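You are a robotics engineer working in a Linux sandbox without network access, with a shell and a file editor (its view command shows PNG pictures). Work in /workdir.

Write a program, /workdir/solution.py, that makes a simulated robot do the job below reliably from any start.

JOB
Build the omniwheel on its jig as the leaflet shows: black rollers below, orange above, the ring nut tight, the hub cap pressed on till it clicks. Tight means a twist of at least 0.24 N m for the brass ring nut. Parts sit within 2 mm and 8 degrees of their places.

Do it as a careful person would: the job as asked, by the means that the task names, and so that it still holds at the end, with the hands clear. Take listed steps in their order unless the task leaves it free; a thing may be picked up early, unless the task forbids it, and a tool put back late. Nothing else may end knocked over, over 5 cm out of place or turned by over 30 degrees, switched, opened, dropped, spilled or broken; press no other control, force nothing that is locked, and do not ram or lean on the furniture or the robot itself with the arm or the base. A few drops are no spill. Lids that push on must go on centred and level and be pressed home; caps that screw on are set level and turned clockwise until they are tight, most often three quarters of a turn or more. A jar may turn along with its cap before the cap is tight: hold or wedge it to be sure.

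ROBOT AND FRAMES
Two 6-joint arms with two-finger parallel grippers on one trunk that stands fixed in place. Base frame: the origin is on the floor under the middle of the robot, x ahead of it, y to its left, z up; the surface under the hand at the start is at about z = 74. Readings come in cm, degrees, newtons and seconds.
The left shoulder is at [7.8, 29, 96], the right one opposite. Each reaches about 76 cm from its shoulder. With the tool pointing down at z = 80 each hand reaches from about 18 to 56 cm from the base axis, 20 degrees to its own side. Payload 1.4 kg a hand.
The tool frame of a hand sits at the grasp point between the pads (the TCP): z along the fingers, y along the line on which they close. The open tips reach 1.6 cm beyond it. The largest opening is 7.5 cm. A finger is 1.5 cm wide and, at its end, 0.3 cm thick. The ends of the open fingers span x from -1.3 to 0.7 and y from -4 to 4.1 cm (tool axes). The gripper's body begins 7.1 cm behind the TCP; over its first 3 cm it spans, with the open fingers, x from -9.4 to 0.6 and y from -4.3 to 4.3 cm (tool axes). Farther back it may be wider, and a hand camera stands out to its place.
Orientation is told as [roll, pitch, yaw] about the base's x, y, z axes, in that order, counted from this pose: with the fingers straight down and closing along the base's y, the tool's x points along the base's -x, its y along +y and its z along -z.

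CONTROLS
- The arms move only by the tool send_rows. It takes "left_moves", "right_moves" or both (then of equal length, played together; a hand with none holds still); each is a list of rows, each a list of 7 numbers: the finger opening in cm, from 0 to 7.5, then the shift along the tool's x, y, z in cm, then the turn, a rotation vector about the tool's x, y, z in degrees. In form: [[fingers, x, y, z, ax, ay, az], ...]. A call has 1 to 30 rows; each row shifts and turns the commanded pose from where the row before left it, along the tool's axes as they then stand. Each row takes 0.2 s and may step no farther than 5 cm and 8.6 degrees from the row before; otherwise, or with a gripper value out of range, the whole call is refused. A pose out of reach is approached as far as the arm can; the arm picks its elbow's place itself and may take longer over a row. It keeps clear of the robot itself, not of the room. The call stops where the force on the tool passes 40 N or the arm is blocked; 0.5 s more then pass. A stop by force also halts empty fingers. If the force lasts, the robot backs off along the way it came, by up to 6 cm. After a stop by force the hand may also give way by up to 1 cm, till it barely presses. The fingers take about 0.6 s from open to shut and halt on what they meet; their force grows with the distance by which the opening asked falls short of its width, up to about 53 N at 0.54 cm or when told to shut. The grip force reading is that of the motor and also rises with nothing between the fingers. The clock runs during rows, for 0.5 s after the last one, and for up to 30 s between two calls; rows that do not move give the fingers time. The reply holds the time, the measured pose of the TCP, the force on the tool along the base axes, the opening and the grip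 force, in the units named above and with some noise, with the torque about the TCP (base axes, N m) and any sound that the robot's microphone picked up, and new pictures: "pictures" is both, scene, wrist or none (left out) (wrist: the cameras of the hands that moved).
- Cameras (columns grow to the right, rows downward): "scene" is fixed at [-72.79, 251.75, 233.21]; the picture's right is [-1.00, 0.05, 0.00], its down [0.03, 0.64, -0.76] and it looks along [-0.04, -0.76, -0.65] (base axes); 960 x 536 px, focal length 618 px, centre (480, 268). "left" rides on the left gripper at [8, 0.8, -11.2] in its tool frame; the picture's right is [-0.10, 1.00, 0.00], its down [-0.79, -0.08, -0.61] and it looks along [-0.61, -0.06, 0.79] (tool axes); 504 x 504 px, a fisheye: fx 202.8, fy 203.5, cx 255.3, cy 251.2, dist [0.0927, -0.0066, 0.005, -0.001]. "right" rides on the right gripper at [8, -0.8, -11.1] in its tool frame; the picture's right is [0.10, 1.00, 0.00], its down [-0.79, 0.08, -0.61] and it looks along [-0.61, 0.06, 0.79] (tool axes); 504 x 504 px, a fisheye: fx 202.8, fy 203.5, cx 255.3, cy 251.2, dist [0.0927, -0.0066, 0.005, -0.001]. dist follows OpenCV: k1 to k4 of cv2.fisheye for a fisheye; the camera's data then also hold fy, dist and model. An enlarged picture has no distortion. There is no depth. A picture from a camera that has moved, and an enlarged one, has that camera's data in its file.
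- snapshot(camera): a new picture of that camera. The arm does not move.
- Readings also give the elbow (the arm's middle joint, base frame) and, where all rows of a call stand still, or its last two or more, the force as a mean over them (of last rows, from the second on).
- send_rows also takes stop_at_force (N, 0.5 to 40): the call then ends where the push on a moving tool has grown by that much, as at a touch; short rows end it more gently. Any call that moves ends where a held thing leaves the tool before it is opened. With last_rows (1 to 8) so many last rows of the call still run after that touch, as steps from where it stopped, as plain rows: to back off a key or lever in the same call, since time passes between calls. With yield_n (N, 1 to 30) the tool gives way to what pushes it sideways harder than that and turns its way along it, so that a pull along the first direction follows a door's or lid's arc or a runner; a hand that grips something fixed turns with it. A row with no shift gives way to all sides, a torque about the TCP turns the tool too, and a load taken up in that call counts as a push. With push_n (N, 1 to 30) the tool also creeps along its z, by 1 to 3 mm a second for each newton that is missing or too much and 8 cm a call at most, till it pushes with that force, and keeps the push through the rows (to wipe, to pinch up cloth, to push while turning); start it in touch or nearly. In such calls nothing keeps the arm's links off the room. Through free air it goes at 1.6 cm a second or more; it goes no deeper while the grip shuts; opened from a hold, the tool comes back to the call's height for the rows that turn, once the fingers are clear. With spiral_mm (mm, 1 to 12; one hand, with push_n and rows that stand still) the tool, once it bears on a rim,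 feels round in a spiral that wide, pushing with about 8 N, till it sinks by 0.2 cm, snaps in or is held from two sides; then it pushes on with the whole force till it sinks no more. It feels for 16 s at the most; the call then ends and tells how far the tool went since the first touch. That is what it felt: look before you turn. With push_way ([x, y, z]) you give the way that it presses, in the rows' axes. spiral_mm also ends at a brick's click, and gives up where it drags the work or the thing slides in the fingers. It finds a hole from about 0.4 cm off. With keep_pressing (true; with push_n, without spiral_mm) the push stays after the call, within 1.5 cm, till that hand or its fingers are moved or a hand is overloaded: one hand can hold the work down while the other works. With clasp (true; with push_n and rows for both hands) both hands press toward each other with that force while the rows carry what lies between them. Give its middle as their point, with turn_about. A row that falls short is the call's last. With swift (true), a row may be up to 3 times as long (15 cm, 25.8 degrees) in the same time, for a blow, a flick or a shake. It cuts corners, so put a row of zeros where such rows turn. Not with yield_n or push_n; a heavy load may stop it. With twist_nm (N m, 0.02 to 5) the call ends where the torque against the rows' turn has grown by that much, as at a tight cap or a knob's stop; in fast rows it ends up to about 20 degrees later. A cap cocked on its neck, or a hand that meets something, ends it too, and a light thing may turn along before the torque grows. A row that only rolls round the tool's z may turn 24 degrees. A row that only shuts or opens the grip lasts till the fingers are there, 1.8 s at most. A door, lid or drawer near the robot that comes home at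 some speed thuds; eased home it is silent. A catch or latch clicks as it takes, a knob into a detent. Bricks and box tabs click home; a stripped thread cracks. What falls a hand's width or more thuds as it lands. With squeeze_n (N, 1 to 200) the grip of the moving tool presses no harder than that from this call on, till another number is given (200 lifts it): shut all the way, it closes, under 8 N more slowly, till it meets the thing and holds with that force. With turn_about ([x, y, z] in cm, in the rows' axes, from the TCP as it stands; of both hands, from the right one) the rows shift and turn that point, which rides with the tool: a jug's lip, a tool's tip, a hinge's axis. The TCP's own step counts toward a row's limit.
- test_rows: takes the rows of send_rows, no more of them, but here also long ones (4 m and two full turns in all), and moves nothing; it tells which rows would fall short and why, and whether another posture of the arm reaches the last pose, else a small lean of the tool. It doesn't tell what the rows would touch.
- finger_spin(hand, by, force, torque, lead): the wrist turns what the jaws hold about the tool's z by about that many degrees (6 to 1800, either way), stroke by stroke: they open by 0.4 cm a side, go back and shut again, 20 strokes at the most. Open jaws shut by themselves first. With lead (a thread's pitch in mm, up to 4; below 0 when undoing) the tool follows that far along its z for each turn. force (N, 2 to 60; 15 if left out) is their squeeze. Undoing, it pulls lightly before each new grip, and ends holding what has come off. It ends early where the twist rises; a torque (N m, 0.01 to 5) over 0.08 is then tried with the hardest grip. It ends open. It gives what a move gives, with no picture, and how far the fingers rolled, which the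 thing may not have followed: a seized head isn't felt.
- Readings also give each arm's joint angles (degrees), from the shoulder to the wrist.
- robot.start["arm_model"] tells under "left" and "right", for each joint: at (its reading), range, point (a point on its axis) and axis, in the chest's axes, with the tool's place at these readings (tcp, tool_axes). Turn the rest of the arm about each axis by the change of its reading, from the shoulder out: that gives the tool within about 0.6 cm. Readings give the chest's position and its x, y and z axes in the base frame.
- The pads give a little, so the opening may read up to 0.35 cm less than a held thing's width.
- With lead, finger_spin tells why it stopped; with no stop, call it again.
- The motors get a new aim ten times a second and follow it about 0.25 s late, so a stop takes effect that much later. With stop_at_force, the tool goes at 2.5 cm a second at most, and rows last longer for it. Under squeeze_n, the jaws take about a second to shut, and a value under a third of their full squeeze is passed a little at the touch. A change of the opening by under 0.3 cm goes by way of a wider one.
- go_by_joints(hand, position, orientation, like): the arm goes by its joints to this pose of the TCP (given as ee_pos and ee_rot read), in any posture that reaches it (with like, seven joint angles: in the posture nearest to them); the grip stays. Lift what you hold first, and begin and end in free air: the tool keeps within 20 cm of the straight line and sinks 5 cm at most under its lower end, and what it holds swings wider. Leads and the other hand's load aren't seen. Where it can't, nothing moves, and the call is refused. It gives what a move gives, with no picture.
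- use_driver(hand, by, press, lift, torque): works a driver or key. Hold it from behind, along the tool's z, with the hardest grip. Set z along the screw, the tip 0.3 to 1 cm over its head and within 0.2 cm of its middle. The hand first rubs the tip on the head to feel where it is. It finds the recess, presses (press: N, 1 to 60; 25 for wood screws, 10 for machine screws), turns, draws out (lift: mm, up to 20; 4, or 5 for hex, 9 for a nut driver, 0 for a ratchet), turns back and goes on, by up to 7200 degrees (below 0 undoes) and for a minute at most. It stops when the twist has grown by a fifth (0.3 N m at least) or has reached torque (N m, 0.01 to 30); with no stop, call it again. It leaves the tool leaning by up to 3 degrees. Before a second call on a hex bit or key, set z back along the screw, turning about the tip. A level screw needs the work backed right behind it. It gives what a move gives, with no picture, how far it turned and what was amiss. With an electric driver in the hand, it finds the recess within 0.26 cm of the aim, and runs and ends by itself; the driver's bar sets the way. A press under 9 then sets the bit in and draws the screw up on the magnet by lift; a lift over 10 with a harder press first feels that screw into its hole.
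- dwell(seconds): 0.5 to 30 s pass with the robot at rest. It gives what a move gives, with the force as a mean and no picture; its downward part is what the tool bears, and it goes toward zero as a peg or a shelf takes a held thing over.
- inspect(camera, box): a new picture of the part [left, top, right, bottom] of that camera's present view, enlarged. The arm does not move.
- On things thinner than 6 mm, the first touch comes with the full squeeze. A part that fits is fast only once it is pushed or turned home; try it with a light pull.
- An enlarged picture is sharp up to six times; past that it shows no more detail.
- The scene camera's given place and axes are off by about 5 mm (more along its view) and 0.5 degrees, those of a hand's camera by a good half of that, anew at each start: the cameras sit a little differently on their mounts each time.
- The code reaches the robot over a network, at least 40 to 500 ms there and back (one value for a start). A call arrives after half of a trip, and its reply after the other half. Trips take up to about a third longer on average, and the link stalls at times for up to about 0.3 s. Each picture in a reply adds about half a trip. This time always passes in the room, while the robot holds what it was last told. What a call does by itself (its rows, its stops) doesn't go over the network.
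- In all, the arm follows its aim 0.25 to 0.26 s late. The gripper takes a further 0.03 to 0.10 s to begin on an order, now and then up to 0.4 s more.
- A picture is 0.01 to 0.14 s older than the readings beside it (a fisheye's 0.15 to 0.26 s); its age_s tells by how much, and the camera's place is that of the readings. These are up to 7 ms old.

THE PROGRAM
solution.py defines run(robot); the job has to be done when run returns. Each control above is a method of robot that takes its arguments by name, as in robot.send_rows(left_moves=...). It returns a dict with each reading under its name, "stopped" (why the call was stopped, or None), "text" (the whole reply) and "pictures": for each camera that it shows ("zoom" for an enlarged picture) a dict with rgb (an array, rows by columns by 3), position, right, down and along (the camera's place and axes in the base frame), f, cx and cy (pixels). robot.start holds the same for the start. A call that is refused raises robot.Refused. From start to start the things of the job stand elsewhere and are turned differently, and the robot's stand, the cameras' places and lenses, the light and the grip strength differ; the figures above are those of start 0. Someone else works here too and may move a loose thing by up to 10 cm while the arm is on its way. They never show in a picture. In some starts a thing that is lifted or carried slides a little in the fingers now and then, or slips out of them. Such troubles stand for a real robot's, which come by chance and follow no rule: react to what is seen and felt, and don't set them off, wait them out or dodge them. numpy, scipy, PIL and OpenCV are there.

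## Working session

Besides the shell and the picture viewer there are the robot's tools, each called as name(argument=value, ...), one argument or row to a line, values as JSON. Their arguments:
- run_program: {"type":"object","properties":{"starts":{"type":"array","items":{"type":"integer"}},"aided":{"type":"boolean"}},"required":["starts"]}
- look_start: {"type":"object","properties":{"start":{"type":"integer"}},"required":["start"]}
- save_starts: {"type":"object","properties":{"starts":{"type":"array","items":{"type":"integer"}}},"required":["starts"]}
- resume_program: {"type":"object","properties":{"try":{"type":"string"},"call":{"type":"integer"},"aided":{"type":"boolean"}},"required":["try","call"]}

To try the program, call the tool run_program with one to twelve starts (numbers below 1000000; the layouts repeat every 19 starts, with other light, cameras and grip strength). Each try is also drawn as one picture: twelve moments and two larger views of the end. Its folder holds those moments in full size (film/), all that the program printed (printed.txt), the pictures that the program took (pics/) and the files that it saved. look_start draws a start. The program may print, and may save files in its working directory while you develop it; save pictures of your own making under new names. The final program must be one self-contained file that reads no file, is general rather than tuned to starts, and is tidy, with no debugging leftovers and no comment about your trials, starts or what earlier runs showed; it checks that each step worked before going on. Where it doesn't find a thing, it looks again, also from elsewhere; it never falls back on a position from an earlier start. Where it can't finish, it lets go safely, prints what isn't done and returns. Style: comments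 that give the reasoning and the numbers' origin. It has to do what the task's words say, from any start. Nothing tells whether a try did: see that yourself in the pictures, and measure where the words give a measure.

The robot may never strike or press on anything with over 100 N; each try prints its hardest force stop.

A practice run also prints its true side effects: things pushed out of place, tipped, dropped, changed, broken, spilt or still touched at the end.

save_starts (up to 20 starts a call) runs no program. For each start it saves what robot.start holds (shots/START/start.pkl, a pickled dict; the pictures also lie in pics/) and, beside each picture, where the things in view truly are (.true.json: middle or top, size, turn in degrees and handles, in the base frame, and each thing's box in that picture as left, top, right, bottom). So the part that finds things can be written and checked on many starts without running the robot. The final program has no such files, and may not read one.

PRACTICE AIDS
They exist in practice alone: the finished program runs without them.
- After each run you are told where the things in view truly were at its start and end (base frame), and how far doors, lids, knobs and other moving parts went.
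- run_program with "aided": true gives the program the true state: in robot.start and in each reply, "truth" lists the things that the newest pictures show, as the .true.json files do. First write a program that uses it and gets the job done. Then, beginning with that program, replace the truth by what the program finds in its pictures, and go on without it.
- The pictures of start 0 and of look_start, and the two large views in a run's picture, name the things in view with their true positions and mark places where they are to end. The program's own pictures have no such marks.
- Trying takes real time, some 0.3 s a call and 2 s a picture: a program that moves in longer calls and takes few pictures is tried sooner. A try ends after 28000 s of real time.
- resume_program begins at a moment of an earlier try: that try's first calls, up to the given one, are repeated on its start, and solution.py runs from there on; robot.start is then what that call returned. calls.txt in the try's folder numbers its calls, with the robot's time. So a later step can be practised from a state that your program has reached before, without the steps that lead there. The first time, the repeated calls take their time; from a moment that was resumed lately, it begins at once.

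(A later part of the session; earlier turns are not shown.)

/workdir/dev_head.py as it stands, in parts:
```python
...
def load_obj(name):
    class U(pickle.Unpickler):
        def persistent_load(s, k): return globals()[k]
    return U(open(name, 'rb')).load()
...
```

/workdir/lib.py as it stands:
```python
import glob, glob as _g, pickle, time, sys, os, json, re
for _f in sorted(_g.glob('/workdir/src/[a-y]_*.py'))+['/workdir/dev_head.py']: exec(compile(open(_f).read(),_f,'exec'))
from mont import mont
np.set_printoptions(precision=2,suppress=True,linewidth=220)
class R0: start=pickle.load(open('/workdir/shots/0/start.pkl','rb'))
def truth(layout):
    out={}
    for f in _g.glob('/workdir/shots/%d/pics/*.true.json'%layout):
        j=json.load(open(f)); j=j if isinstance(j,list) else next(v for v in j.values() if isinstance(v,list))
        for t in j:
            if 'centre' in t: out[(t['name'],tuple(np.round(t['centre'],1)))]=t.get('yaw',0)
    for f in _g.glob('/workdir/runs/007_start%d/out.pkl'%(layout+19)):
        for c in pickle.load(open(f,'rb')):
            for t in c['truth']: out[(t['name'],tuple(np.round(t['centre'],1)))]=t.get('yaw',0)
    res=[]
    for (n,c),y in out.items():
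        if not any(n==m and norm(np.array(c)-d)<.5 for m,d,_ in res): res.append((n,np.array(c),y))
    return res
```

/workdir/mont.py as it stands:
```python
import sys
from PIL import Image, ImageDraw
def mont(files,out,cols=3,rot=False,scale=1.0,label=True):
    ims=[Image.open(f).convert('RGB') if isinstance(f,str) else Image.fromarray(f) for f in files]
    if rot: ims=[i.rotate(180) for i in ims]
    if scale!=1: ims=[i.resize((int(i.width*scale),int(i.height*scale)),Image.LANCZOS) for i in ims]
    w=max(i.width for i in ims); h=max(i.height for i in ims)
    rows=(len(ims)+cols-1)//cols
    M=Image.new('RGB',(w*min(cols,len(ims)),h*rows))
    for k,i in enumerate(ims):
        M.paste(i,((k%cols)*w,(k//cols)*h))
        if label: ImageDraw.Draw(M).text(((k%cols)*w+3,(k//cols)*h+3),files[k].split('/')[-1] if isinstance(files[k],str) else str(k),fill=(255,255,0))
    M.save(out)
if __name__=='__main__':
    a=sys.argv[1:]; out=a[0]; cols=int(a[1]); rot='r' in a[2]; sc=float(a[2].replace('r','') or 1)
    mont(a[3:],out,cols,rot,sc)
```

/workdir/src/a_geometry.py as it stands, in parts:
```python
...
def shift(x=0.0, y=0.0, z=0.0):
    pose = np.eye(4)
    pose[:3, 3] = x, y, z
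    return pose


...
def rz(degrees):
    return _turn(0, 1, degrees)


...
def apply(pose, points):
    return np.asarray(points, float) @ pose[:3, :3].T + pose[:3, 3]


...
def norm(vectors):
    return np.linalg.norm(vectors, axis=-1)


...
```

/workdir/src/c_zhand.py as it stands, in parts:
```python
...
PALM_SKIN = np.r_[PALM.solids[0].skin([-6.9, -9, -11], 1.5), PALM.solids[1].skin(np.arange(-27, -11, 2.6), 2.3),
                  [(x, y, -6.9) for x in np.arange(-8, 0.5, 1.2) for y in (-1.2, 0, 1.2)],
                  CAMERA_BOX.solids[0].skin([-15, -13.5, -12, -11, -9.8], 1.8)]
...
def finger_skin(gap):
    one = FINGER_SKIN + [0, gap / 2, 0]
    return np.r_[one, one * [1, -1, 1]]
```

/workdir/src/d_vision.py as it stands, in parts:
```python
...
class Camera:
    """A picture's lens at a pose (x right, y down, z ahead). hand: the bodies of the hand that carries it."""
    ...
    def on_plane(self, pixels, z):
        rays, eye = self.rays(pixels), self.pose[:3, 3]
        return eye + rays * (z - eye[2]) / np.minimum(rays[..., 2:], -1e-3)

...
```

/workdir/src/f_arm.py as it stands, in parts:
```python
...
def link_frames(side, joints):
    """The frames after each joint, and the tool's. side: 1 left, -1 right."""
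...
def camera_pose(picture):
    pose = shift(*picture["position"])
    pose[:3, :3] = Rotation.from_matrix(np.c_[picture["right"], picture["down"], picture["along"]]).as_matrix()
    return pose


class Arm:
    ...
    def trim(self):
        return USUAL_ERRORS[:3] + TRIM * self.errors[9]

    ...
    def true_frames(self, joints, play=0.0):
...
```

View /workdir/m.jpg

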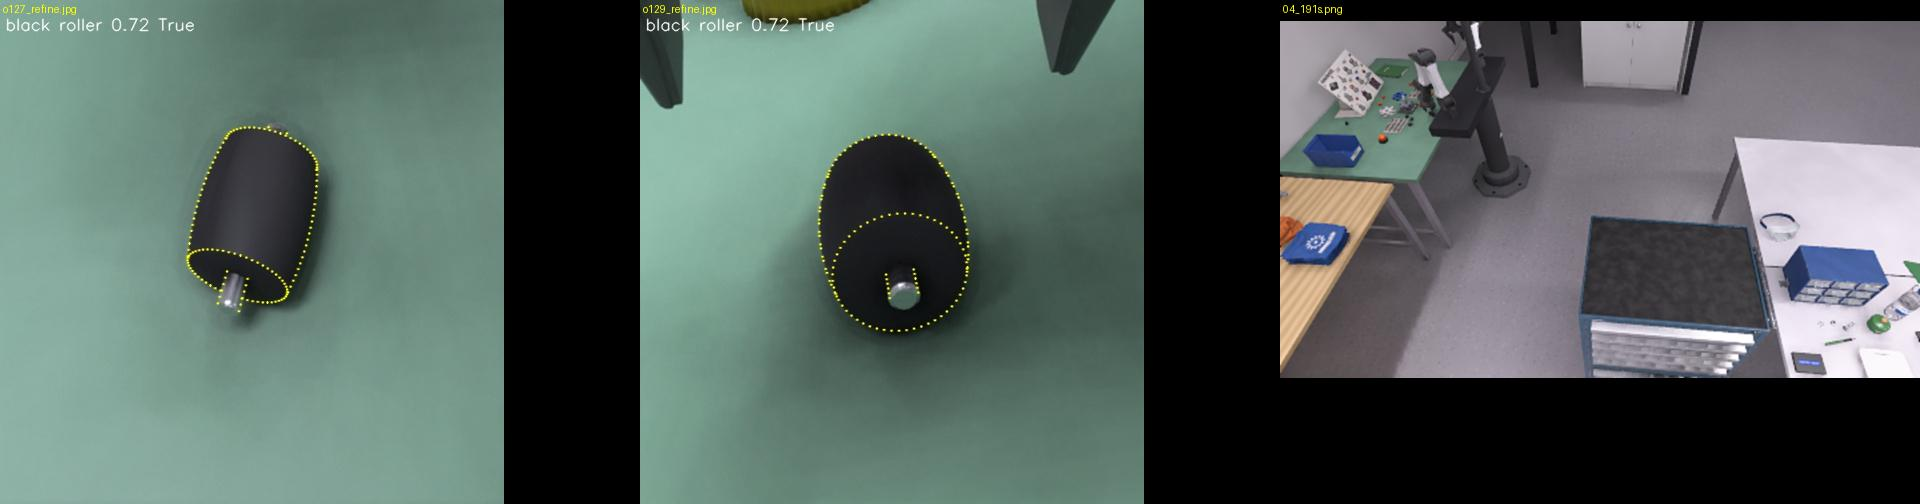

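```bash
cd /workdir && cat src/f_arm.py
```

```text
# ---------------------------------------------------------------- the arms

# Joint ranges and link lengths are those of the robot's arm model. The elbow's range begins where it is straight,
# and that of the first joint ends where the arm would meet the trunk.
JOINT_RANGE = np.array([[-148, 70], [-88, 118], [13.8, 175], [-88, 88], [2, 178], [-118, 118]])
UPPER_ARM, FOREARM, FOREARM_RISE, WRIST_LINK = 26.4, 24.5, 6.0, 7.4
FULL_SPAN = UPPER_ARM + np.hypot(FOREARM, FOREARM_RISE)
WRIST_TO_TOOL = ry(90) @ shift(4.4, 0, 16.63)
# Rough masses (link, kg, centre): they only have to tell how a joint's load changes with the posture.
LINK_MASSES = [(1, 1.3, [0, 0, 13]), (2, 0.9, [12, 0, 5]), (3, 0.45, [5, 0, 5]), (4, 0.35, [2, 0, 0]),
               (5, 0.7, [8, 0, -0.7])]
SOFTNESS = np.degrees(1 / np.array([80, 80, 80, 10, 10, 10]))    # degrees per N m, from the torque readings
FRICTION_LAG = np.array([0.2, 0.55, 0.25, 0.27, 0.33, 0.3])       # degrees by which a joint stops short of its aim
BASE_PLAY = 0.14    # the first joint carries no weight, so it trails its motor by this many degrees
# The arm's errors: base pose (6), joint offsets (6), give in degrees per N m (6), pose of the hand on the wrist (6).
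# The usual values and their spread come from pictures of a fixed object taken in many postures.
USUAL_ERRORS = np.r_[0, 0, 0.35, 0, -0.95, 0,  0, 0.95, 0, 0, 0, 0,
                     0, 0.03, 0, 0.55, 1.1, 0,  0.05, 0, 0.05, -0.13, -0.38, 0]
ERROR_SPREAD = np.r_[3, 3, 0.25, 0.25, 0.25, 4,  0.01, 0.45, 0.35, 0.3, 3, 3,
                     0.01, 0.03, 0.05, 0.2, 0.3, 0.15,  0.06, 0.03, 0.06, 0.1, 0.1, 0.05]
# Each degree of offset in the wrist's pitch comes with this shift of the whole arm, which takes most of it back.
TRIM = np.array([0.365, 0, -0.12])
PITCH_ERROR = 4 * np.r_[TRIM, np.eye(21)[6]]
ERROR_PRIOR = np.linalg.inv(np.diag(ERROR_SPREAD ** 2) + np.outer(PITCH_ERROR, PITCH_ERROR))


def link_frames(side, joints):
    """The frames after each joint, and the tool's. side: 1 left, -1 right."""
    frames = [shift(6, 30 * side, 96) @ rz(-side * joints[0])]
    for link in (shift(2) @ ry(joints[1]), shift(z=UPPER_ARM) @ ry(joints[2] - 90),
                 shift(FOREARM, 0, FOREARM_RISE) @ ry(joints[3]), shift(WRIST_LINK) @ rz(side * (joints[4] - 90)),
                 rx(-side * joints[5]), WRIST_TO_TOOL):
        frames.append(frames[-1] @ link)
    return np.array(frames)


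def joint_axes(side, frames):
    return frames[range(6), :3, [2, 1, 1, 1, 2, 0]] * np.array([-side, 1, 1, 1, side, -side])[:, None]


def joint_loads(side, joints):
    frames = link_frames(side, joints)
    moments = np.zeros((6, 3))
    for link, mass, centre in LINK_MASSES:
        levers = apply(frames[link], centre) - frames[:link + 1, :3, 3]
        moments[:link + 1, :2] += 0.0981 * mass * levers[:, 1::-1] * [-1, 1]
    return (moments * joint_axes(side, frames)).sum(1)


def least_slack(trim):
    """The elbow takes up the arm's trim r. With the span u short of full, that costs r^2 / 4u of reach,
    so stretching any further than this gains nothing."""
    return 0.6 * norm(trim) + 0.1


def solve_joints(side, tools, trim=None):
    """The inverse of link_frames for one or many tool poses. Out of reach, the arm comes out stretched."""
    wrist = tools @ inv(WRIST_TO_TOOL)
    x, y, z = np.moveaxis(wrist[..., :3, 3] - [6, 30 * side, 96], -1, 0)
    heading = np.arctan2(y, x)
    c, s = np.cos(heading)[..., None], np.sin(heading)[..., None]
    ahead, aside = c * wrist[..., 0, :] + s * wrist[..., 1, :], c * wrist[..., 1, :] - s * wrist[..., 0, :]
    dip = np.arctan2(-wrist[..., 2, 0], ahead[..., 0])
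    swing, roll = np.arcsin(np.clip(aside[..., 0], -1, 1)), np.arctan2(-aside[..., 2], aside[..., 1])
    out, up = np.hypot(x, y) - 2 - WRIST_LINK * np.cos(dip), z + WRIST_LINK * np.sin(dip)
    span, forearm = np.hypot(out, up), np.hypot(FOREARM, FOREARM_RISE)
    if trim is not None:
        slack, along = FULL_SPAN - span, (out * np.cos(heading) * trim[0] + up * trim[2]) / span
        span = FULL_SPAN - np.maximum((slack + np.sqrt(np.maximum(slack ** 2 - along ** 2, 0))) / 2, least_slack(trim))

    def corner(a, b, opposite):
        return np.arccos(np.clip((a ** 2 + b ** 2 - opposite ** 2) / (2 * a * b), -1, 1))

    shoulder = np.arctan2(out, up) - corner(span, UPPER_ARM, forearm)
    elbow = np.pi - corner(UPPER_ARM, forearm, span) + np.arctan2(FOREARM_RISE, FOREARM)
    return np.degrees(np.stack([-side * heading, shoulder, elbow, dip + np.pi / 2 - shoulder - elbow,
                                np.pi / 2 + side * swing, -side * roll], -1))


def camera_pose(picture):
    pose = shift(*picture["position"])
    pose[:3, :3] = Rotation.from_matrix(np.c_[picture["right"], picture["down"], picture["along"]]).as_matrix()
    return pose


class Arm:
    """One arm. Poses are true ones, as far as the arm has learnt its errors; joints are the motors' readings."""

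    def __init__(self, robot, name):
        self.robot, self.name, self.side = robot, name, 1 if name == "left" else -1
        self.base = np.array([6, 30 * self.side, 96])
        self.errors, self.sightings = USUAL_ERRORS.copy(), []
        self.joints, self.play, self.opening, self.burden, self.mat = None, 0.0, WIDEST, 0.0, None
        self.read(robot.start)
        self.lens = robot.start["pictures"][name]
        self.aim = self.told_pose       # the commanded pose, from which the next row counts
        self.adrift = False             # whether that pose is known only roughly
        self.told_mount = inv(self.told_pose) @ camera_pose(self.lens)
        self.mount = self.told_mount

    # ---- where the tool is

    def read(self, reply):
        # The joint angles give the finer orientation, the tool's reading the finer position.
        told = link_frames(self.side, np.delete(reply[self.name + "_joint angles"], 2))[-1]
        told[:3, 3] = reply[self.name + "_ee_pos"]
        self.pass_through(solve_joints(self.side, told))
        self.gap = reply[self.name + "_finger_gap"]
        self.torque = np.array(reply[self.name + "_ft_torque"])
        return reply

    def pass_through(self, joints):
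        if self.joints is not None:
            self.play = np.clip(self.play + self.joints[0] - joints[0], -BASE_PLAY, BASE_PLAY)
        self.joints = joints

    def _ends(self):
        base = shift(*self.base)
        return nudged(base, self.errors[:6]) @ inv(base), nudged(np.eye(4), self.errors[18:])

    def _bend(self, loads):
        return self.errors[6:12] + self.errors[12:18] * loads

    @property
    def trim(self):
        return USUAL_ERRORS[:3] + TRIM * self.errors[9]

    def _stretch(self, frames):
        """The direction from shoulder to wrist, the trim along it, and how far the span is short of full."""
        span = frames[3, :3, 3] - frames[1, :3, 3]
        return unit(span), self.trim @ unit(span), max(FULL_SPAN - norm(span), 0.8 * least_slack(self.trim))

    def true_frames(self, joints, play=0.0):
        base, hand = self._ends()
        bend = self._bend(joint_loads(self.side, joints)) + [play, 0, 0, 0, 0, 0]
        frames = base @ link_frames(self.side, joints + bend)
        direction, along, slack = self._stretch(frames)
        frames[3:, :3, 3] -= direction * along ** 2 / (4 * slack)
        frames[-1] = frames[-1] @ hand
        return frames

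    @property
    def told_pose(self):
        return link_frames(self.side, self.joints)[-1]

    @property
    def pose(self):
        return self.true_frames(self.joints, self.play)[-1]

    def joints_for(self, tools):
        """The joint readings at which the tool has this pose. Many poses share one estimate of the give."""
        base, hand = self._ends()
        bent = solve_joints(self.side, inv(base) @ tools @ inv(hand), self.trim)
        joints = bent - self._bend(np.array([0, 10, 5.5, 0.8, 0, 0]))
        return bent - self._bend(joint_loads(self.side, joints)) if joints.ndim == 1 else joints

    def room(self, joints):
        """Degrees from each joint to the nearer end of its range."""
        low = JOINT_RANGE[:, 0] + np.eye(6)[2] * (2 * np.degrees(np.arccos(1 - least_slack(self.trim) / FULL_SPAN)) + 1)
        return np.minimum(joints - low, JOINT_RANGE[:, 1] - joints)

    def learn(self, seen, true, weights=np.ones(6)):
        """Refits the errors, given that what this arm sees at one pose truly has the other."""
        others = [s for s in self.sightings if np.abs(s[0] - self.joints).max() > 5 or (s[-1] != weights).any()]
        self.sightings = others + [(self.joints, self.play, inv(self.pose) @ seen, true, weights)]
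        for _ in range(4 if len(self.sightings) < 10 else 1):
            matrix, vector = ERROR_PRIOR, ERROR_PRIOR @ (USUAL_ERRORS - self.errors)
            for joints, play, in_tool, goal, weight in self.sightings:
                frames = self.true_frames(joints, play)
                there, tool_axes = frames[-1] @ in_tool, frames[-1, :3, :3].T

                def turns(axes, pivots):
                    return np.c_[np.radians(np.cross(axes, there[:3, 3] - pivots)), axes]

                by_joint = turns(joint_axes(self.side, frames), frames[:6, :3, 3])
                slopes = np.vstack([np.eye(3, 6), turns(np.eye(3), self.base), by_joint,
                                    by_joint * joint_loads(self.side, joints)[:, None],
                                    tool_axes @ np.eye(3, 6), turns(tool_axes, frames[-1, :3, 3])])
                # What the model leaves unexplained is about 0.7 mm and 0.2 degrees; far more counts for less.
                miss, scale = difference(there, goal), weight / np.repeat([0.07, 0.2], 3)
                scale = scale ** 2 / np.sqrt(1 + (norm(miss * scale) / 5) ** 2)
                matrix, vector = matrix + slopes * scale @ slopes.T, vector + slopes * scale @ miss
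            self.errors = self.errors + np.linalg.solve(matrix, vector)

    # ---- pictures

    def _view(self, picture):
        self.pass_through(solve_joints(self.side, camera_pose(picture) @ inv(self.told_mount)))
        tool = self.pose
        return View(picture, tool @ self.mount, hand_bodies(tool, self.gap))

    def glance(self):
        glance = Glance(self._view(self.robot.snapshot(camera=self.name)["pictures"][self.name]))
        self.mat = glance.mat
        return glance

    @property
    def camera(self):
        tool = self.pose
        return Camera(self.lens, tool @ self.mount, hand_bodies(tool, self.gap))

    def sees(self, centre, radius, within, clear=0.9):
        """Whether this ball is near enough, this much clear of the hand, and seen from well above."""
        camera = self.camera
        pixels = camera.pixels(camera.facing(centre, np.r_[circle(radius), circle(radius / 3)]))
        sight = centre - camera.pose[:3, 3]
        if norm(sight) > within or unit(sight)[2] > -0.6 or not camera.shows(pixels).all():
            return False
        return open_sight(camera)[tuple(pixels.astype(int).T[::-1])].mean() > clear

    def zoom(self, *balls):
        """An enlarged picture of these balls, each a centre and a radius."""
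        camera = self.camera
        pixels = camera.pixels(np.vstack([camera.facing(centre, circle(radius)) for centre, radius in balls]))
        half = np.clip(np.ptp(pixels, axis=0).max() / 2, camera.size[0] / 12, 150)     # sharp up to six times
        middle = np.clip((pixels.min(0) + pixels.max(0)) / 2, half, camera.size - half)
        box = [int(v) for v in (*(middle - half), *(middle + half))]
        return self._view(self.robot.inspect(camera=self.name, box=box)["pictures"]["zoom"])

    def find_mount(self):
        """The camera sits a little off its told place; the open fingers in its picture tell how."""
        picture = self.robot.inspect(camera=self.name, box=[140, 140, 370, 370])["pictures"]["zoom"]
        view = View(picture, self.told_mount, [(PALM, np.eye(4))])
        fit = best_of(fit_pose(view, OPEN_FINGERS, np.eye(4), [0.5] * 6, reach=reach) for reach in (0.25, 0.5, 0.9))
        if fit.support > 0.55:
            self.mount = inv(fit.pose) @ self.told_mount
        return fit.support > 0.55

    # ---- moves

    def send(self, aims, **options):
        """Plays a row for each of these aims. Rows count to two decimals, so the aim is kept track of in the same way."""
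        rows = []
        for aim in aims:
            step = np.round(difference(np.eye(4), inv(self.aim) @ aim), 2)
            self.aim = self.aim @ nudged(np.eye(4), step)
            rows.append([round(float(self.opening), 2), *step.tolist()])
        fell_short = False
        for first in range(0, len(rows), 30):
            reply = self.read(self.robot.send_rows(**{self.name + "_moves": rows[first:first + 30]}, **options))
            fell_short |= "out of reach" in reply["text"]
            if reply["stopped"]:
                break
        if reply["stopped"] or fell_short:
            self.aim, self.adrift = self.told_pose, True
        return reply

    def anchor(self):
        """A stop sets the aims of both arms to about where they are. An absolute move on the spot makes it known exactly."""
        pose = self.told_pose
        angles = Rotation.from_matrix((pose @ DOWN)[:3, :3]).as_euler("xyz", degrees=True)
        with suppress(self.robot.Refused):
            reply = self.read(self.robot.go_by_joints(hand=self.name, position=pose[:3, 3].tolist(), orientation=angles.tolist(),
                                                      like=np.insert(self.joints, 2, 0).tolist()))
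            self.aim, self.adrift = pose, bool(reply["stopped"])

    def _steps_along(self, postures):
        tools = [link_frames(self.side, joints)[-1] for joints in postures]
        return np.array([difference(np.eye(4), inv(a) @ b) for a, b in zip(tools, tools[1:])])

    def _paced(self, path, stride, swing):
        """Postures along the path, one for each row."""
        fine = np.vstack([path[:1]] + [np.linspace(a, b, int(np.abs(b - a).max() / 3) + 2)[1:] for a, b in zip(path, path[1:])])
        steps = self._steps_along(fine)
        # The angle by which the elbow takes up the trim changes by 1 degree a row at most, however fast the arm goes.
        stretches = [self._stretch(link_frames(self.side, joints)) for joints in fine]
        taken_up = np.degrees([along * np.sqrt(2 / (FULL_SPAN * slack)) for _, along, slack in stretches])
        effort = np.r_[0, np.cumsum(np.max([norm(steps[:, :3]) / stride, norm(steps[:, 3:]) / swing, np.abs(np.diff(taken_up)) / 0.9,
                                            np.abs(np.diff(fine, axis=0)).max(1) / 12], axis=0))]
        marks = np.linspace(0, effort[-1], int(effort[-1]) + 2)
        return np.stack([np.interp(marks, effort, column) for column in fine.T], 1)

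    def strain(self, joints, lift):
        """How far beyond these joints the aim has to lie for the tool to push up by so many newtons."""
        frames = link_frames(self.side, joints)
        levers = np.cross(joint_axes(self.side, frames), apply(frames[-1], [0, 0, 1]) - frames[:6, :3, 3])[:, 2] / 100
        return (SOFTNESS + self.errors[12:18]) * levers * lift

    def follow(self, *legs, stride=3.5, swing=8.2, press=0.0, lead=0.0, **options):
        """Goes through each leg's joint readings in rows of at most stride cm and swing degrees, with a row of rest
        between the legs. press: the downward force. lead: how far the aim runs ahead of the joints, till the last row."""
        postures = [solve_joints(self.side, self.aim)]
        for leg in legs:
            leg = [joints + lead + self.strain(joints, self.burden - press) for joints in leg]
            postures += list(self._paced(np.r_[postures[-1:], np.clip(leg, *JOINT_RANGE.T)], stride, swing))
        if np.any(lead):
            postures += [postures[-1], postures[-1] - lead]
        for joints in postures:
            if abs(joints[0] - postures[-1][0]) > 4 * BASE_PLAY:
                self.pass_through(joints)
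        return self.send([link_frames(self.side, joints)[-1] for joints in postures[2:]], **options)

    def line(self, start, goal):
        """Joint readings along the straight way between two poses."""
        way = difference(start, goal)
        count = int(max(norm(way[:3]) / 0.8, norm(way[3:]) / 4)) + 1
        return [self.joints_for(nudged(start, way * (k + 1) / count)) for k in range(count)]

    def glide(self, goal, stride=0.6, **options):
        """A short straight move, with the aim ahead of each joint by as much as friction holds it back."""
        path = np.array(self.line(self.pose, goal))
        # The first motor has to cross its play to move the arm; once the arm is there, it rests in the middle of it.
        path[:, 0] += 0.8 * np.clip(3 * (path[-1, 0] - self.joints[0] - self.play), -BASE_PLAY, BASE_PLAY)
        return self.follow(path, stride=stride, lead=FRICTION_LAG * np.tanh((path[-1] - self.joints) / 0.22), **options)

    def settle(self, goal, tolerance=0.07, stride=0.6):
        """Brings the tool to a pose in free air and tells how far off it ends. Each move scatters by about 1 mm, so it may take a few."""
        for _ in range(7):
            miss = difference(goal, self.pose)
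            if norm(miss[:2]) < tolerance and abs(miss[2]) < 0.14 and norm(miss[3:]) < 0.8:
                break
            self.glide(goal, stride)
            if self.pose[2, 3] > goal[2, 3] + 0.6:      # something holds it up
                break
        return norm(difference(goal, self.pose)[:3])

    def set_fingers(self, opening, **options):
        self.opening = min(opening, WIDEST)
        return self.send([self.aim] * 2, **options)
```

```bash
cd /workdir && python - <<'E'
from PIL import Image
im=Image.open('runs/040_start146/film/04_191s.png'); print(im.size)
im.crop((60,0,260,150)).resize((1200,900),Image.LANCZOS).save('m.jpg')
E
grep -H "STOPPED.*force" runs/03[0-9]*/notes.txt runs/04*/notes.txt | cut -c1-130
```

```text
(640, 400)
runs/036_start14/notes.txt:[540 883]    STOPPED stopped in row 24 (left hand): the force on the tool passed its limit at 40 N (the
runs/036_start14/notes.txt:[541 884]    STOPPED stopped in row 4 (left hand): the force on the tool passed its limit at 40 N (the 
runs/038_start104/notes.txt:[547 927]    STOPPED stopped in row 15 (left hand): the force on the tool passed its limit at 40 N (th
runs/038_start104/notes.txt:[548 930]    STOPPED stopped in row 17 (left hand): the force on the tool passed its limit at 40 N (th
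runs/040_start146/notes.txt:[132 193]    STOPPED stopped in row 9 (left hand): the force on the tool passed its limit at 40 N (the
```

View /workdir/m.jpg

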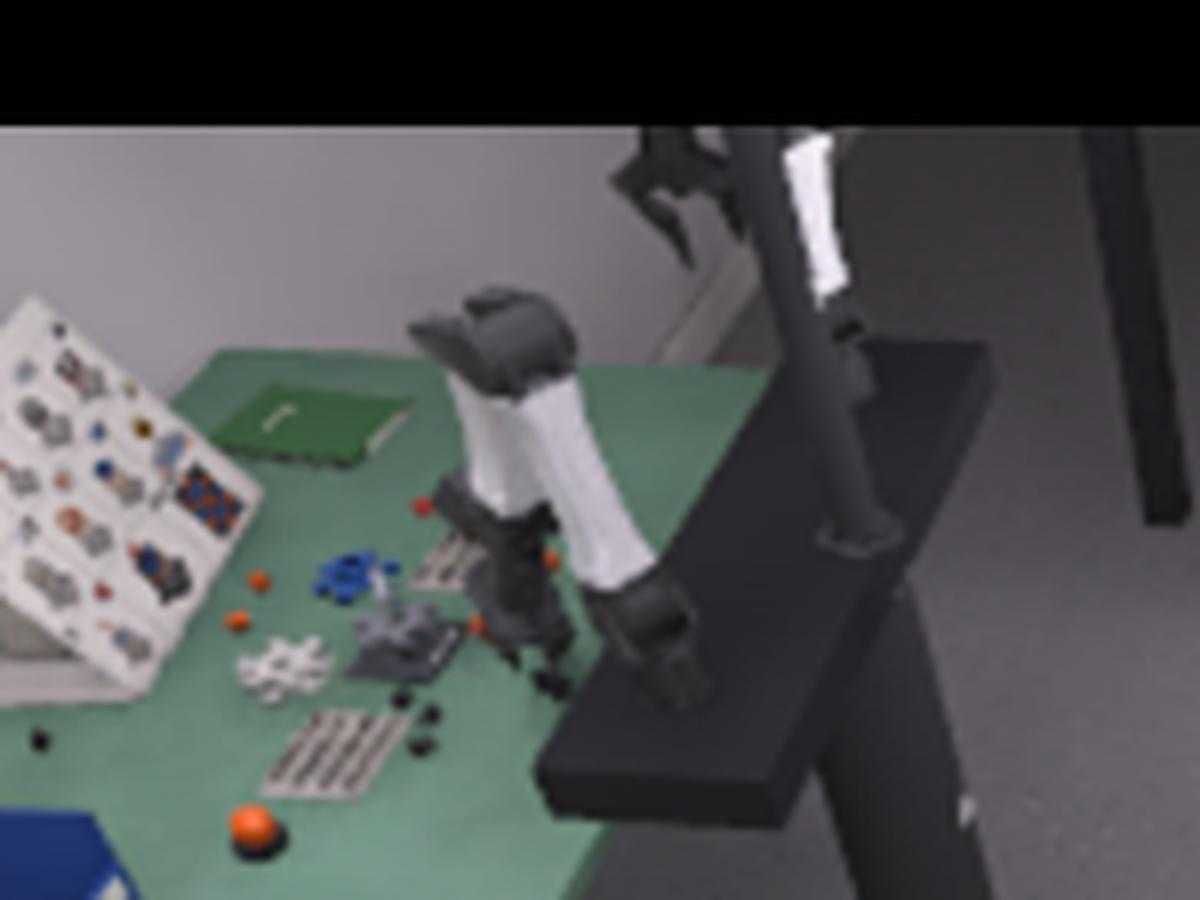

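```bash
cd /workdir && python - <<'E'
from PIL import Image
im=Image.open('start0/pics/000_scene.png'); print(im.size)
im.crop((180,60,420,260)).resize((1200,1000),Image.LANCZOS).save('m.jpg')
E
cat start0/pics/000_scene.json
```

```text
(960, 536)
{"position": [-72.79, 251.75, 233.21], "right": [-0.9989, 0.0467, 0.0], "down": [0.0302, 0.6447, -0.7639], "along": [-0.0357, -0.763, -0.6454], "f": 618.0, "cx": 480.0, "cy": 268.0, "age_s": 0.042}
```

View /workdir/m.jpg

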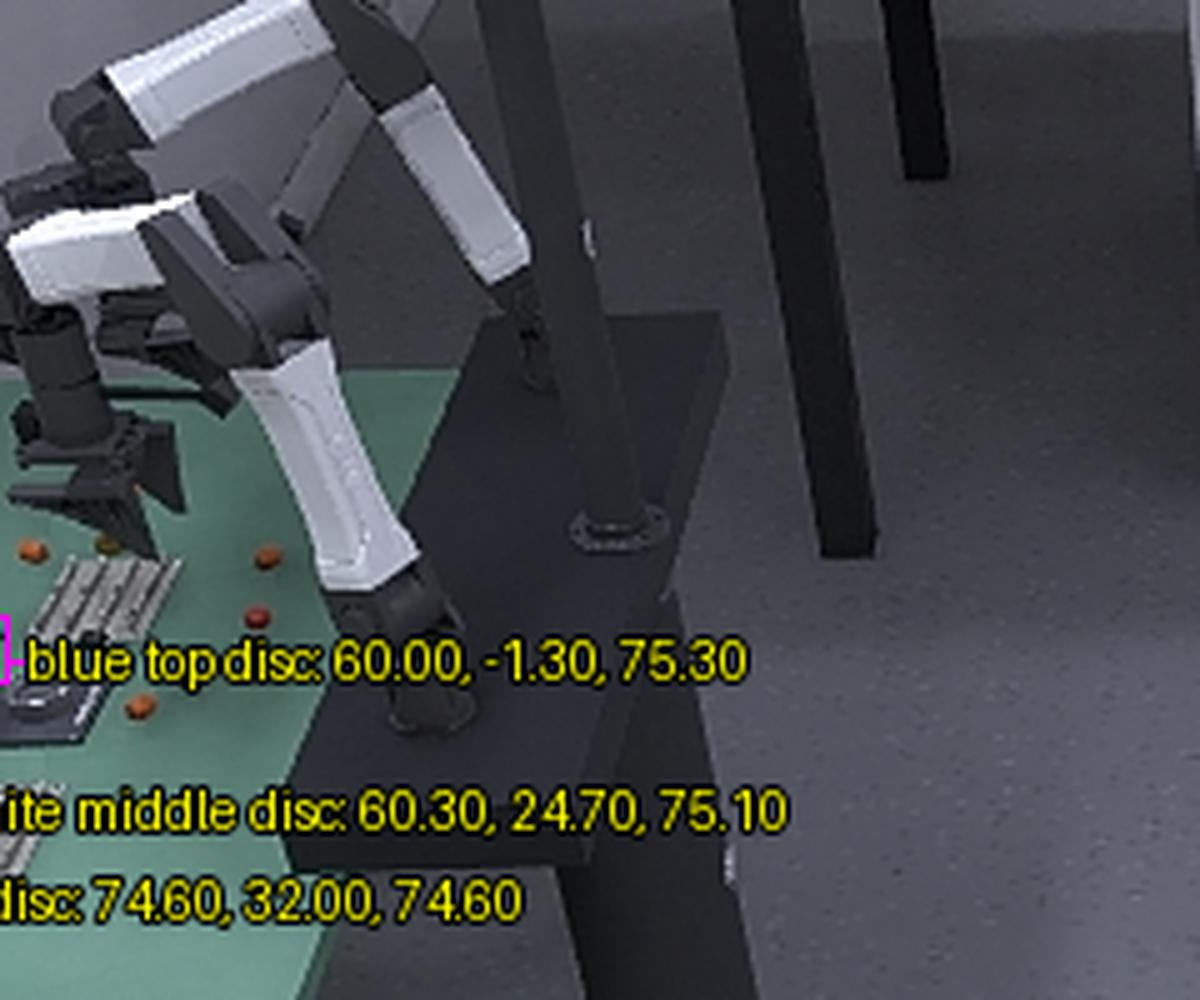

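```bash
cd /workdir && cat > t3.py <<'E'
from lib import *
j=json.load(open('start0/pics/000_scene.json')); j['rgb']=np.zeros((536,960,3))
cam=Camera(j,camera_pose(j))
for z in (88,89.3,90):
  print(z,[cam.on_plane(np.array(p)/5+[180,60],z) for p in ((485,317),(281,810),(717,312),(577,797),(432,715))])
print([cam.on_plane(np.array((297,872))/5+[180,60],z) for z in (81,82,83,84)])
c,thing,target=load_obj('runs/040_start146/plan127.pkl')
T=link_frames(1,[32.0, 13.9, 158.5, -27.4, 84.9, -19.4])[-1]
for T in (T, c.arms[0].true_frames(np.array([32.0, 13.9, 158.5, -27.4, 84.9, -19.4]))[-1]):
    p=apply(T,PALM_SKIN); print(p[p[:,0].argsort()[:5]])
    p=apply(T,finger_skin(3.5)); print(p[p[:,2].argsort()[:2]])
print(c.arms[0].errors)
E
python t3.py
```

```text
88 [array([ 15.65, -36.84,  88.  ]), array([14.8 , 47.45, 88.  ]), array([ -7.5 , -36.83,  88.  ]), array([-8.47, 46.77, 88.  ]), array([ 5.66, 34.47, 88.  ])]
89.3 [array([ 14.86, -34.25,  89.3 ]), array([14.01, 49.28, 89.3 ]), array([ -8.08, -34.25,  89.3 ]), array([-9.05, 48.6 , 89.3 ]), array([ 4.96, 36.41, 89.3 ])]
90 [array([ 14.43, -32.86,  90.  ]), array([13.59, 50.27, 90.  ]), array([ -8.4 , -32.86,  90.  ]), array([-9.36, 49.59, 90.  ]), array([ 4.58, 37.46, 90.  ])]
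[array([15.54, 46.35, 81.  ]), array([14.96, 47.7 , 82.  ]), array([14.38, 49.05, 83.  ]), array([13.8, 50.4, 84. ])]
[[15.73 22.57 98.2 ]
 [16.38 26.16 82.18]
 [16.79 21.02 99.48]
 [16.87 21.58 96.08]
 [16.97 25.69 80.87]]
[[28.55 13.7  74.13]
 [28.66 13.79 74.14]]
[[16.   24.02 98.56]
 [16.44 27.41 82.49]
 [17.   26.93 81.18]
 [17.07 22.49 99.85]
 [17.11 23.01 96.44]]
[[28.48 14.84 74.43]
 [28.59 14.93 74.44]]
[ 0.64  1.64  0.5  -0.19 -0.58 -1.38  0.    0.85  0.09 -0.42 -0.29  1.7   0.    0.01  0.01  0.48  1.49 -0.    0.06  0.01  0.01 -0.14 -0.37 -0.  ]
```

```bash
cd /workdir && cat > t4.py <<'E'
from lib import *
for d in sorted(glob.glob('runs/03[6-9]_*')+glob.glob('runs/04*')):
    try: L=pickle.load(open(d+'/log.pkl','rb'))
    except Exception: continue
    st=sorted(glob.glob(d+'/state*.pkl'))
    if not st: continue
    try: c=load_obj(st[-1])
    except Exception: continue
    best=[]
    for l in L:
        if l[0]=='call' and l[2]=='send_rows':
            name='left' if 'left_moves' in l[3] else 'right'; a=c.arms[name=='right']
            if l[4][name+'_ee_pos'][0]>40: continue
            q=np.delete(l[4][name+'_joint angles'],2)
            T=a.true_frames(q)[-1]; Tw=T
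            T=shift(*a.base)@rz(-a.errors[5])@shift(*-a.base)@shift(-a.errors[0]+a.trim[0],-a.errors[1])@T
            p=apply(T,PALM_SKIN)
            dd=norm(np.maximum(np.c_[p[:,0]-16,p[:,2]-86,np.abs(p[:,1])-42],0)); k=dd.argmin()
            best.append((round(dd[k],1),l[1],p[k].round(1).tolist()))
    best.sort(); print(d[5:],best[:1],'world off',[ (a.errors[:2]-a.trim[:2]).round(1).tolist()+[round(a.errors[5],1)] for a in c.arms])
E
python t4.py 2>&1 | sed 's/np.float64//g'
```

```text
036_start14 [((4.5), 503, [20.5, 11.9, 84.3])] world off [[-0.3, -2.8, (2.5)], [2.3, -2.7, (1.7)]]
037_start0 [((1.7), 366, [17.7, 22.3, 86.2])] world off [[-1.0, -1.4, (2.0)], [1.4, -1.6, (2.1)]]
037_start11 [((5.0), 266, [21.0, 9.5, 82.2])] world off [[-1.3, 0.2, (0.9)], [-0.2, -0.5, (2.2)]]
037_start13 [((0.0), 130, [15.9, 26.0, 84.9])] world off [[0.7, 1.7, (-1.4)], [-0.4, 0.8, (-1.4)]]
037_start14 [((3.9), 216, [19.9, 12.7, 80.0])] world off [[-0.3, -2.6, (2.5)], [2.3, -2.7, (1.7)]]
037_start18 [((0.0), 133, [14.1, 14.9, 81.1])] world off [[-1.0, -1.3, (3.7)], [1.9, -1.5, (2.2)]]
037_start42 [((3.7), 447, [19.6, -12.8, 86.5])] world off [[0.9, -0.2, (-0.8)], [0.3, -0.8, (-0.2)]]
037_start46 [((0.3), 174, [16.3, 10.4, 78.6])] world off [[-1.0, -0.9, (1.4)], [0.8, -1.3, (2.0)]]
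037_start7 [((4.5), 235, [20.5, 10.0, 82.1])] world off [[-0.6, 1.2, (-1.3)], [-1.3, 0.8, (-0.8)]]
038_start100 [((0.0), 166, [15.5, -7.8, 83.6])] world off [[0.9, -2.5, (1.6)], [2.0, -3.0, (1.3)]]
038_start101 [((0.3), 186, [16.3, 3.6, 83.5])] world off [[1.5, 2.0, (-2.1)], [-0.8, 1.5, (-2.8)]]
038_start102 [((2.9), 134, [18.9, -21.1, 86.0])] world off [[-0.6, 1.2, (-0.9)], [-1.2, 1.2, (-1.1)]]
038_start103 [((0.0), 721, [14.3, -18.4, 83.0])] world off [[-1.0, -1.0, (1.5)], [0.8, -1.4, (2.0)]]
038_start104 [((2.2), 303, [18.2, 13.6, 80.4])] world off [[-0.2, 2.4, (0.7)], [-0.1, 1.3, (-0.5)]]
038_start105 [((0.1), 317, [16.1, 11.0, 84.8])] world off [[0.8, 2.8, (-2.9)], [-1.6, 2.1, (-2.6)]]
038_start106 [((4.6), 192, [20.6, 9.8, 80.3])] world off [[-1.2, 0.1, (0.9)], [-0.4, -0.0, (1.7)]]
038_start107 [((0.0), 527, [14.9, -7.3, 81.5])] world off [[0.4, -1.9, (0.5)], [0.9, -2.1, (1.3)]]
038_start108 [((0.0), 150, [15.9, 26.1, 84.1])] world off [[0.8, 1.5, (-1.4)], [-0.2, 0.8, (-1.5)]]
038_start109 [((3.4), 659, [19.4, -16.1, 85.0])] world off [[-0.3, -2.4, (2.4)], [2.3, -2.7, (1.8)]]
039_start110 [((0.0), 634, [14.5, -16.0, 83.0])] world off [[-1.1, 0.6, (-0.1)], [-0.7, 0.3, (-0.1)]]
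039_start111 [((0.0), 215, [14.9, -2.3, 83.7])] world off [[-2.6, -1.7, (4.0)], [1.5, -1.9, (3.5)]]
039_start112 [((0.2), 499, [16.1, 0.9, 86.1])] world off [[2.2, 2.9, (-2.4)], [-0.5, 2.2, (-2.7)]]
039_start113 [((0.0), 138, [14.3, 14.8, 81.2])] world off [[-1.1, -1.1, (3.1)], [1.6, -1.4, (2.1)]]
039_start114 [((0.3), 822, [16.3, -13.0, 84.1])] world off [[-1.1, -1.4, (1.9)], [1.3, -1.6, (2.1)]]
039_start115 [((0.3), 209, [16.3, 7.3, 85.2])] world off [[0.9, 3.7, (-4.2)], [-3.0, 3.8, (-3.5)]]
039_start116 [((0.0), 183, [15.4, 31.1, 85.0])] world off [[0.3, 0.3, (-0.9)], [-0.2, 0.3, (-0.1)]]
039_start117 [((2.0), 186, [18.0, 12.0, 80.3])] world off [[-0.8, -2.2, (1.7)], [1.4, -2.3, (1.7)]]
039_start118 [((3.5), 368, [19.5, 13.5, 86.1])] world off [[1.0, -0.2, (-1.2)], [0.2, -0.7, (-0.5)]]
039_start127 [((0.0), 128, [15.6, 26.3, 84.1])] world off [[0.8, 1.7, (-1.4)], [-0.5, 1.1, (-1.7)]]
040_start119 [((0.0), 166, [15.5, -7.1, 83.0])] world off [[1.0, -2.5, (1.3)], [2.0, -2.9, (1.1)]]
040_start120 [((0.3), 192, [16.3, 4.3, 82.7])] world off [[1.7, 2.0, (-2.4)], [-0.8, 1.5, (-2.8)]]
040_start121 [((4.4), 166, [20.4, 9.8, 80.8])] world off [[-0.5, 1.3, (-1.2)], [-1.3, 1.0, (-0.8)]]
040_start122 [((0.0), 158, [15.8, 11.0, 80.2])] world off [[-1.0, -1.0, (1.3)], [0.8, -1.4, (2.0)]]
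040_start123 [((0.2), 264, [16.2, 11.6, 80.0])] world off [[-0.3, 2.3, (0.8)], [-0.1, 1.5, (-0.6)]]
040_start124 [((0.2), 355, [16.2, 11.2, 84.9])] world off [[0.8, 3.0, (-2.9)], [-1.6, 2.3, (-2.6)]]
040_start125 [((4.5), 728, [20.5, 10.0, 79.1])] world off [[-1.3, 0.2, (0.8)], [-0.5, -0.1, (1.7)]]
040_start126 [((0.0), 156, [15.8, 18.9, 86.0])] world off [[0.4, -1.8, (0.3)], [0.8, -2.0, (1.1)]]
040_start128 [((3.7), 203, [19.7, 12.2, 81.6])] world off [[-0.3, -2.6, (2.6)], [2.3, -2.8, (1.9)]]
040_start135 [((0.0), 190, [15.6, 31.1, 85.2])] world off [[0.3, 0.3, (-1.0)], [-0.4, 0.3, (-0.3)]]
040_start136 [((0.0), 205, [16.0, 6.4, 80.6])] world off [[-0.9, -1.8, (1.5)], [0.9, -2.1, (1.4)]]
040_start146 [((0.0), 130, [15.9, 26.1, 84.2])] world off [[0.7, 1.4, (-1.2)], [-0.6, 1.0, (-1.6)]]
```

```bash
cd /workdir && cat > t5.py <<'E'
from lib import *
seen=0; P=[]
for d in sorted(glob.glob('runs/03[6-9]_*')+glob.glob('runs/04*')):
    try: L=pickle.load(open(d+'/log.pkl','rb'))
    except Exception: continue
    for l in L:
        if l[0]=='call' and l[2]=='send_rows':
            name='left' if 'left_moves' in l[3] else 'right'
            q=np.delete(l[4][name+'_joint angles'],2)
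            T=link_frames(1 if name=='left' else -1,q)[-1]
            p=apply(T,PALM_SKIN); P.append(p[p[:,0]<19])
            if 'out of reach' in l[4]['text']:
                dd=norm(np.maximum(np.c_[p[:,0]-12,p[:,2]-88,np.abs(p[:,1])-42],0)); k=dd.argmin()
                print(d[5:],l[1],q,p[k], l[4]['text'][l[4]['text'].find('out of reach')-60:][:200].replace('\n',' ') if seen<3 else ''); seen+=1
P=np.vstack(P)
for z in range(74,96): m=(P[:,2]>=z)&(P[:,2]<z+1)&(np.abs(P[:,1])<36); print(z,P[m,0].min().round(1) if m.any() else None,end='; ')
E
python t5.py 2>&1 | sed 's/np.float64//g' | cut -c1-330
```

```text
038_start100 334 [ 54.9  24.2 151.6 -47.9  99.8  10.9] [13.39 10.85 79.07] .9, 99.8, 10.9] left_elbow: [13.3, 19.56, 120.29] left hand out of reach, approached as far as the arm can: row 2 (row 2: the arm would meet the robot's body; short by 0.3 cm and 0.0 degrees) right_ee
038_start100 335 [ 54.9  24.3 151.6 -47.8  99.8  10.9] [13.36 10.9  79.04] .8, 99.8, 10.9] left_elbow: [13.3, 19.56, 120.29] left hand out of reach, approached as far as the arm can: row 1 (row 1: the arm would meet the robot's body; short by 2.4 cm and 0.0 degrees) right_ee
040_start122 697 [ 45.3  15.  135.5   5.5  99.1  24.3] [ 13.77 -10.76  88.71]  99.1, 24.3] right_elbow: [12.16, -23.33, 121.6] right hand out of reach, approached as far as the arm can: row 5 (row 5: the arm would meet the robot's body; short by 0.9 cm and 0.0 degrees) right jo
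040_start122 699 [ 45.3  14.9 135.5   5.5  99.1  24.3] [ 13.78 -10.75  88.74] 
040_start122 700 [ 45.3  14.9 135.5   5.5  99.1  24.3] [ 13.78 -10.75  88.74] 
040_start126 156 [ 23.9  -1.  154.4  -5.7 103.7  21.2] [14.85 23.47 87.23] 
040_start126 159 [ 23.6  -1.  154.4  -5.8 103.5  21.2] [14.9  23.5  87.23] 
040_start126 160 [ 23.8  -1.  154.4  -5.8 103.6  21.3] [14.88 23.44 87.22] 
040_start126 162 [ 23.8  -1.  154.4  -5.8 103.6  21.3] [14.88 23.44 87.22] 
040_start126 165 [ 23.2  -0.7 154.4  -6.  102.9  21.2] [14.93 23.54 87.18] 
040_start126 166 [ 22.7  -0.2 154.8  -6.6 102.3  21.2] [14.82 23.66 86.99] 
74 None; 75 16.5; 76 15.0; 77 14.4; 78 13.6; 79 13.4; 80 13.9; 81 14.2; 82 14.0; 83 14.1; 84 14.9; 85 14.7; 86 14.8; 87 14.2; 88 13.8; 89 15.1; 90 15.5; 91 14.5; 92 14.3; 93 12.8; 94 11.0; 95 10.2; 
```

```bash
cd /workdir && cat src/a_geometry.py src/b_shapes.py | head -230
```

```text
"""Builds the omniwheel on its jig in the leaflet's order: hub, grey disc, six black rollers, white disc,
six orange rollers, blue disc, brass ring nut, hub cap.

The parts fit to within a millimetre, while the arms' readings are off by some millimetres and degrees. So:
- Each arm first learns its own errors from pictures of the jig, which is fixed.
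- Things are found by colour in wide pictures, and measured by fitting their models' edges to enlarged ones.
- For each part, the arm, grip and seat are chosen that leave the hand the most room. A part that can't be
  fitted as it lies is first laid ready in front of the robot.
- The held part and its seat are measured in the same picture, so that the camera's own error drops out.
- A part counts as fitted only when pictures from two sides show it in its seat.

Lengths are in cm, angles in degrees, forces in N and torques in N m.
"""
from collections import namedtuple
from contextlib import suppress
from copy import copy
from itertools import product

import cv2
import numpy as np
from scipy.spatial.transform import Rotation

TABLE_Z = 74.0      # its rough height as told; the frame that the arms learn makes this exact


class Unfinished(Exception):
    """The job can't go on; the text tells why."""


class Slipped(Exception):
    """The part is no longer between the fingers."""


# ---------------------------------------------------------------- poses (4 x 4, cm, degrees)

def shift(x=0.0, y=0.0, z=0.0):
    pose = np.eye(4)
    pose[:3, 3] = x, y, z
    return pose


def _turn(i, j, degrees):
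    pose = np.eye(4)
    c, s = np.cos(np.radians(degrees)), np.sin(np.radians(degrees))
    pose[i, i], pose[i, j], pose[j, i], pose[j, j] = c, -s, s, c
    return pose


def rx(degrees):
    return _turn(1, 2, degrees)


def ry(degrees):
    return _turn(2, 0, degrees)


def rz(degrees):
    return _turn(0, 1, degrees)


def inv(pose):
    out = np.eye(4)
    out[:3, :3] = pose[:3, :3].T
    out[:3, 3] = -pose[:3, 3] @ pose[:3, :3]
    return out


def apply(pose, points):
    return np.asarray(points, float) @ pose[:3, :3].T + pose[:3, 3]


def nudged(pose, step):
    """The pose shifted by step[:3] and turned about its own origin by step[3:], in outer axes."""
    out = pose.copy()
    out[:3, :3] = cv2.Rodrigues(np.radians(np.asarray(step[3:], float)))[0] @ pose[:3, :3]
    out[:3, 3] += step[:3]
    return out


def difference(start, goal):
    """The step for which nudged(start, step) is the goal."""
    turn = Rotation.from_matrix(goal[:3, :3] @ start[:3, :3].T).as_rotvec(degrees=True)
    return np.r_[goal[:3, 3] - start[:3, 3], turn]


def norm(vectors):
    return np.linalg.norm(vectors, axis=-1)


def unit(vectors):
    return vectors / np.maximum(norm(vectors), 1e-9)[..., None]


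def yaw_of(pose):
    return np.degrees(np.arctan2(pose[1, 0], pose[0, 0]))


def tilt_of(pose):
    return np.degrees(np.arccos(np.clip(pose[2, 2], -1, 1)))


def wrapped(angle, period=360.0):
    return (angle + period / 2) % period - period / 2


# ---------------------------------------------------------------- solid models

EDGE_STEP = 0.1     # spacing of the points on a model's edges


class Section:
    """A flat figure (loops round its pieces and its holes) with a table of distances."""
    CELL, BORDER = 0.02, 1.5    # finer than the closest fit; wider than any clearance that matters

    def __init__(self, loops):
        self.low = np.vstack(loops).min(0) - self.BORDER
        size = ((np.vstack(loops).max(0) + self.BORDER - self.low) / self.CELL).astype(int) + 1
        mask = np.zeros(size[::-1], np.uint8)
        cv2.fillPoly(mask, [np.int32((loop - self.low) / self.CELL * 16) for loop in loops], 1, shift=4)
        self.table = self.CELL * (cv2.distanceTransform(1 - mask, cv2.DIST_L2, 5)
                                  - cv2.distanceTransform(mask, cv2.DIST_L2, 5) + 0.5)

    def distance(self, u, v):
        rows, columns = self.table.shape
        column = np.clip((u - self.low[0]) / self.CELL + 0.5, 0, columns - 1).astype(int)
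        row = np.clip((v - self.low[1]) / self.CELL + 0.5, 0, rows - 1).astype(int)
        return self.table[row, column]


def along_path(corners):
    """Evenly spaced points on a chain of straight lines: rows of place and direction."""
    legs = np.diff(corners, axis=0)
    ends = np.r_[0, np.cumsum(norm(legs))]
    count = max(1, round(ends[-1] / EDGE_STEP))
    way = (np.arange(count) + 0.5) * ends[-1] / count
    leg = np.searchsorted(ends, way) - 1
    directions = unit(legs)[leg]
    return np.c_[corners[leg] + directions * (way - ends[leg])[:, None], directions]


def around_loop(loop, z):
    return along_path(np.c_[np.r_[loop, loop[:1]], np.full(len(loop) + 1, z)])


def polar(radius, degrees):
    angles = np.radians(degrees)
    return radius * np.c_[np.cos(angles), np.sin(angles)]


def circle(radius):
    return polar(radius, np.arange(0, 360, 5))


def hexagon(across_flats):
    """Two of its flats face along x."""
    return polar(across_flats / np.sqrt(3), np.arange(30, 360, 60))


def rectangle(x0, x1, y0, y1):
    return np.array([[x0, y0], [x1, y0], [x1, y1], [x0, y1]], float)


class Prism:
    """A flat figure drawn out along z."""

    def __init__(self, loops, bottom, top, frame=np.eye(4)):
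        self.section, self.bottom, self.top, self.frame = Section(loops), bottom, top, frame
        edges = [around_loop(loop, z) for loop in loops for z in (bottom, top)]
        for loop in loops:
            sides = unit(loop - np.roll(loop, 1, 0))
            sharp = (sides * np.roll(sides, -1, 0)).sum(1) < 0.8    # true corners, not the small bends of an arc
            edges += [along_path(np.array([[x, y, bottom], [x, y, top]])) for x, y in loop[sharp]]
        self.edges = np.vstack(edges)

    def distance(self, points):
        x, y, z = np.moveaxis(points, -1, 0)
        return np.maximum(self.section.distance(x, y), np.maximum(self.bottom - z, z - self.top))

    def outline(self, eye):
        return np.zeros((0, 6))


class Turned:
    """A body of revolution about z, from its outer profile of (radius, z) and its bore's radius."""

    def __init__(self, profile, bore=0.0, frame=np.eye(4)):
        profile = np.array(profile, float)
        self.frame = frame
        (first, bottom), (last, top) = profile[0], profile[-1]
        inner = bore or -1.0
        self.section = Section([np.r_[profile, [[inner, top], [inner, bottom]]]])
        rings = [(first, bottom), (last, top)] + ([(bore, bottom), (bore, top)] if bore else [])
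        self.edges = np.vstack([around_loop(circle(radius), z) for radius, z in rings])
        self.flank = along_path(profile)

    def distance(self, points):
        x, y, z = np.moveaxis(points, -1, 0)
        return self.section.distance(np.hypot(x, y), z)

    def outline(self, eye):
        """Where the lines of sight from the eye graze the flank."""
        r, z, dr, dz = self.flank.T
        cosine = (r + dr / dz * (eye[2] - z)) / max(np.hypot(eye[0], eye[1]), 1e-6)
        grazed = np.abs(cosine) < 0.9
        sides = []
        for sign in (-1, 1):
            angle = np.arctan2(eye[1], eye[0]) + sign * np.arccos(np.clip(cosine, -1, 1))
            c, s = np.cos(angle), np.sin(angle)
            points = np.c_[r * c, r * s, z]
            directions = unit(np.cross(np.c_[dz * c, dz * s, -dr], eye - points))
            sides.append(np.c_[points, directions][grazed])
        return np.vstack(sides)


class Lofted:
    """A body whose cross-sections are rectangles, from rows of (z, x0, x1, y0, y1) with rising z."""

    def __init__(self, sections, frame=np.eye(4)):
        self.sections, self.frame = np.array(sections, float), frame
        rings = np.array([np.c_[rectangle(*row[1:]), np.full(4, row[0])] for row in self.sections])
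        self.edges = np.vstack([along_path(rings[:, corner]) for corner in range(4)]
                               + [around_loop(rings[-1, :, :2], rings[-1, 0, 2])])

    def bounds(self, z):
        return [np.interp(z, self.sections[:, 0], column) for column in self.sections.T[1:]]

    def distance(self, points):
        x, y, z = np.moveaxis(points, -1, 0)
        x0, x1, y0, y1 = self.bounds(z)
        return np.max([x0 - x, x - x1, y0 - y, y - y1, self.sections[0, 0] - z, z - self.sections[-1, 0]], axis=0)
```

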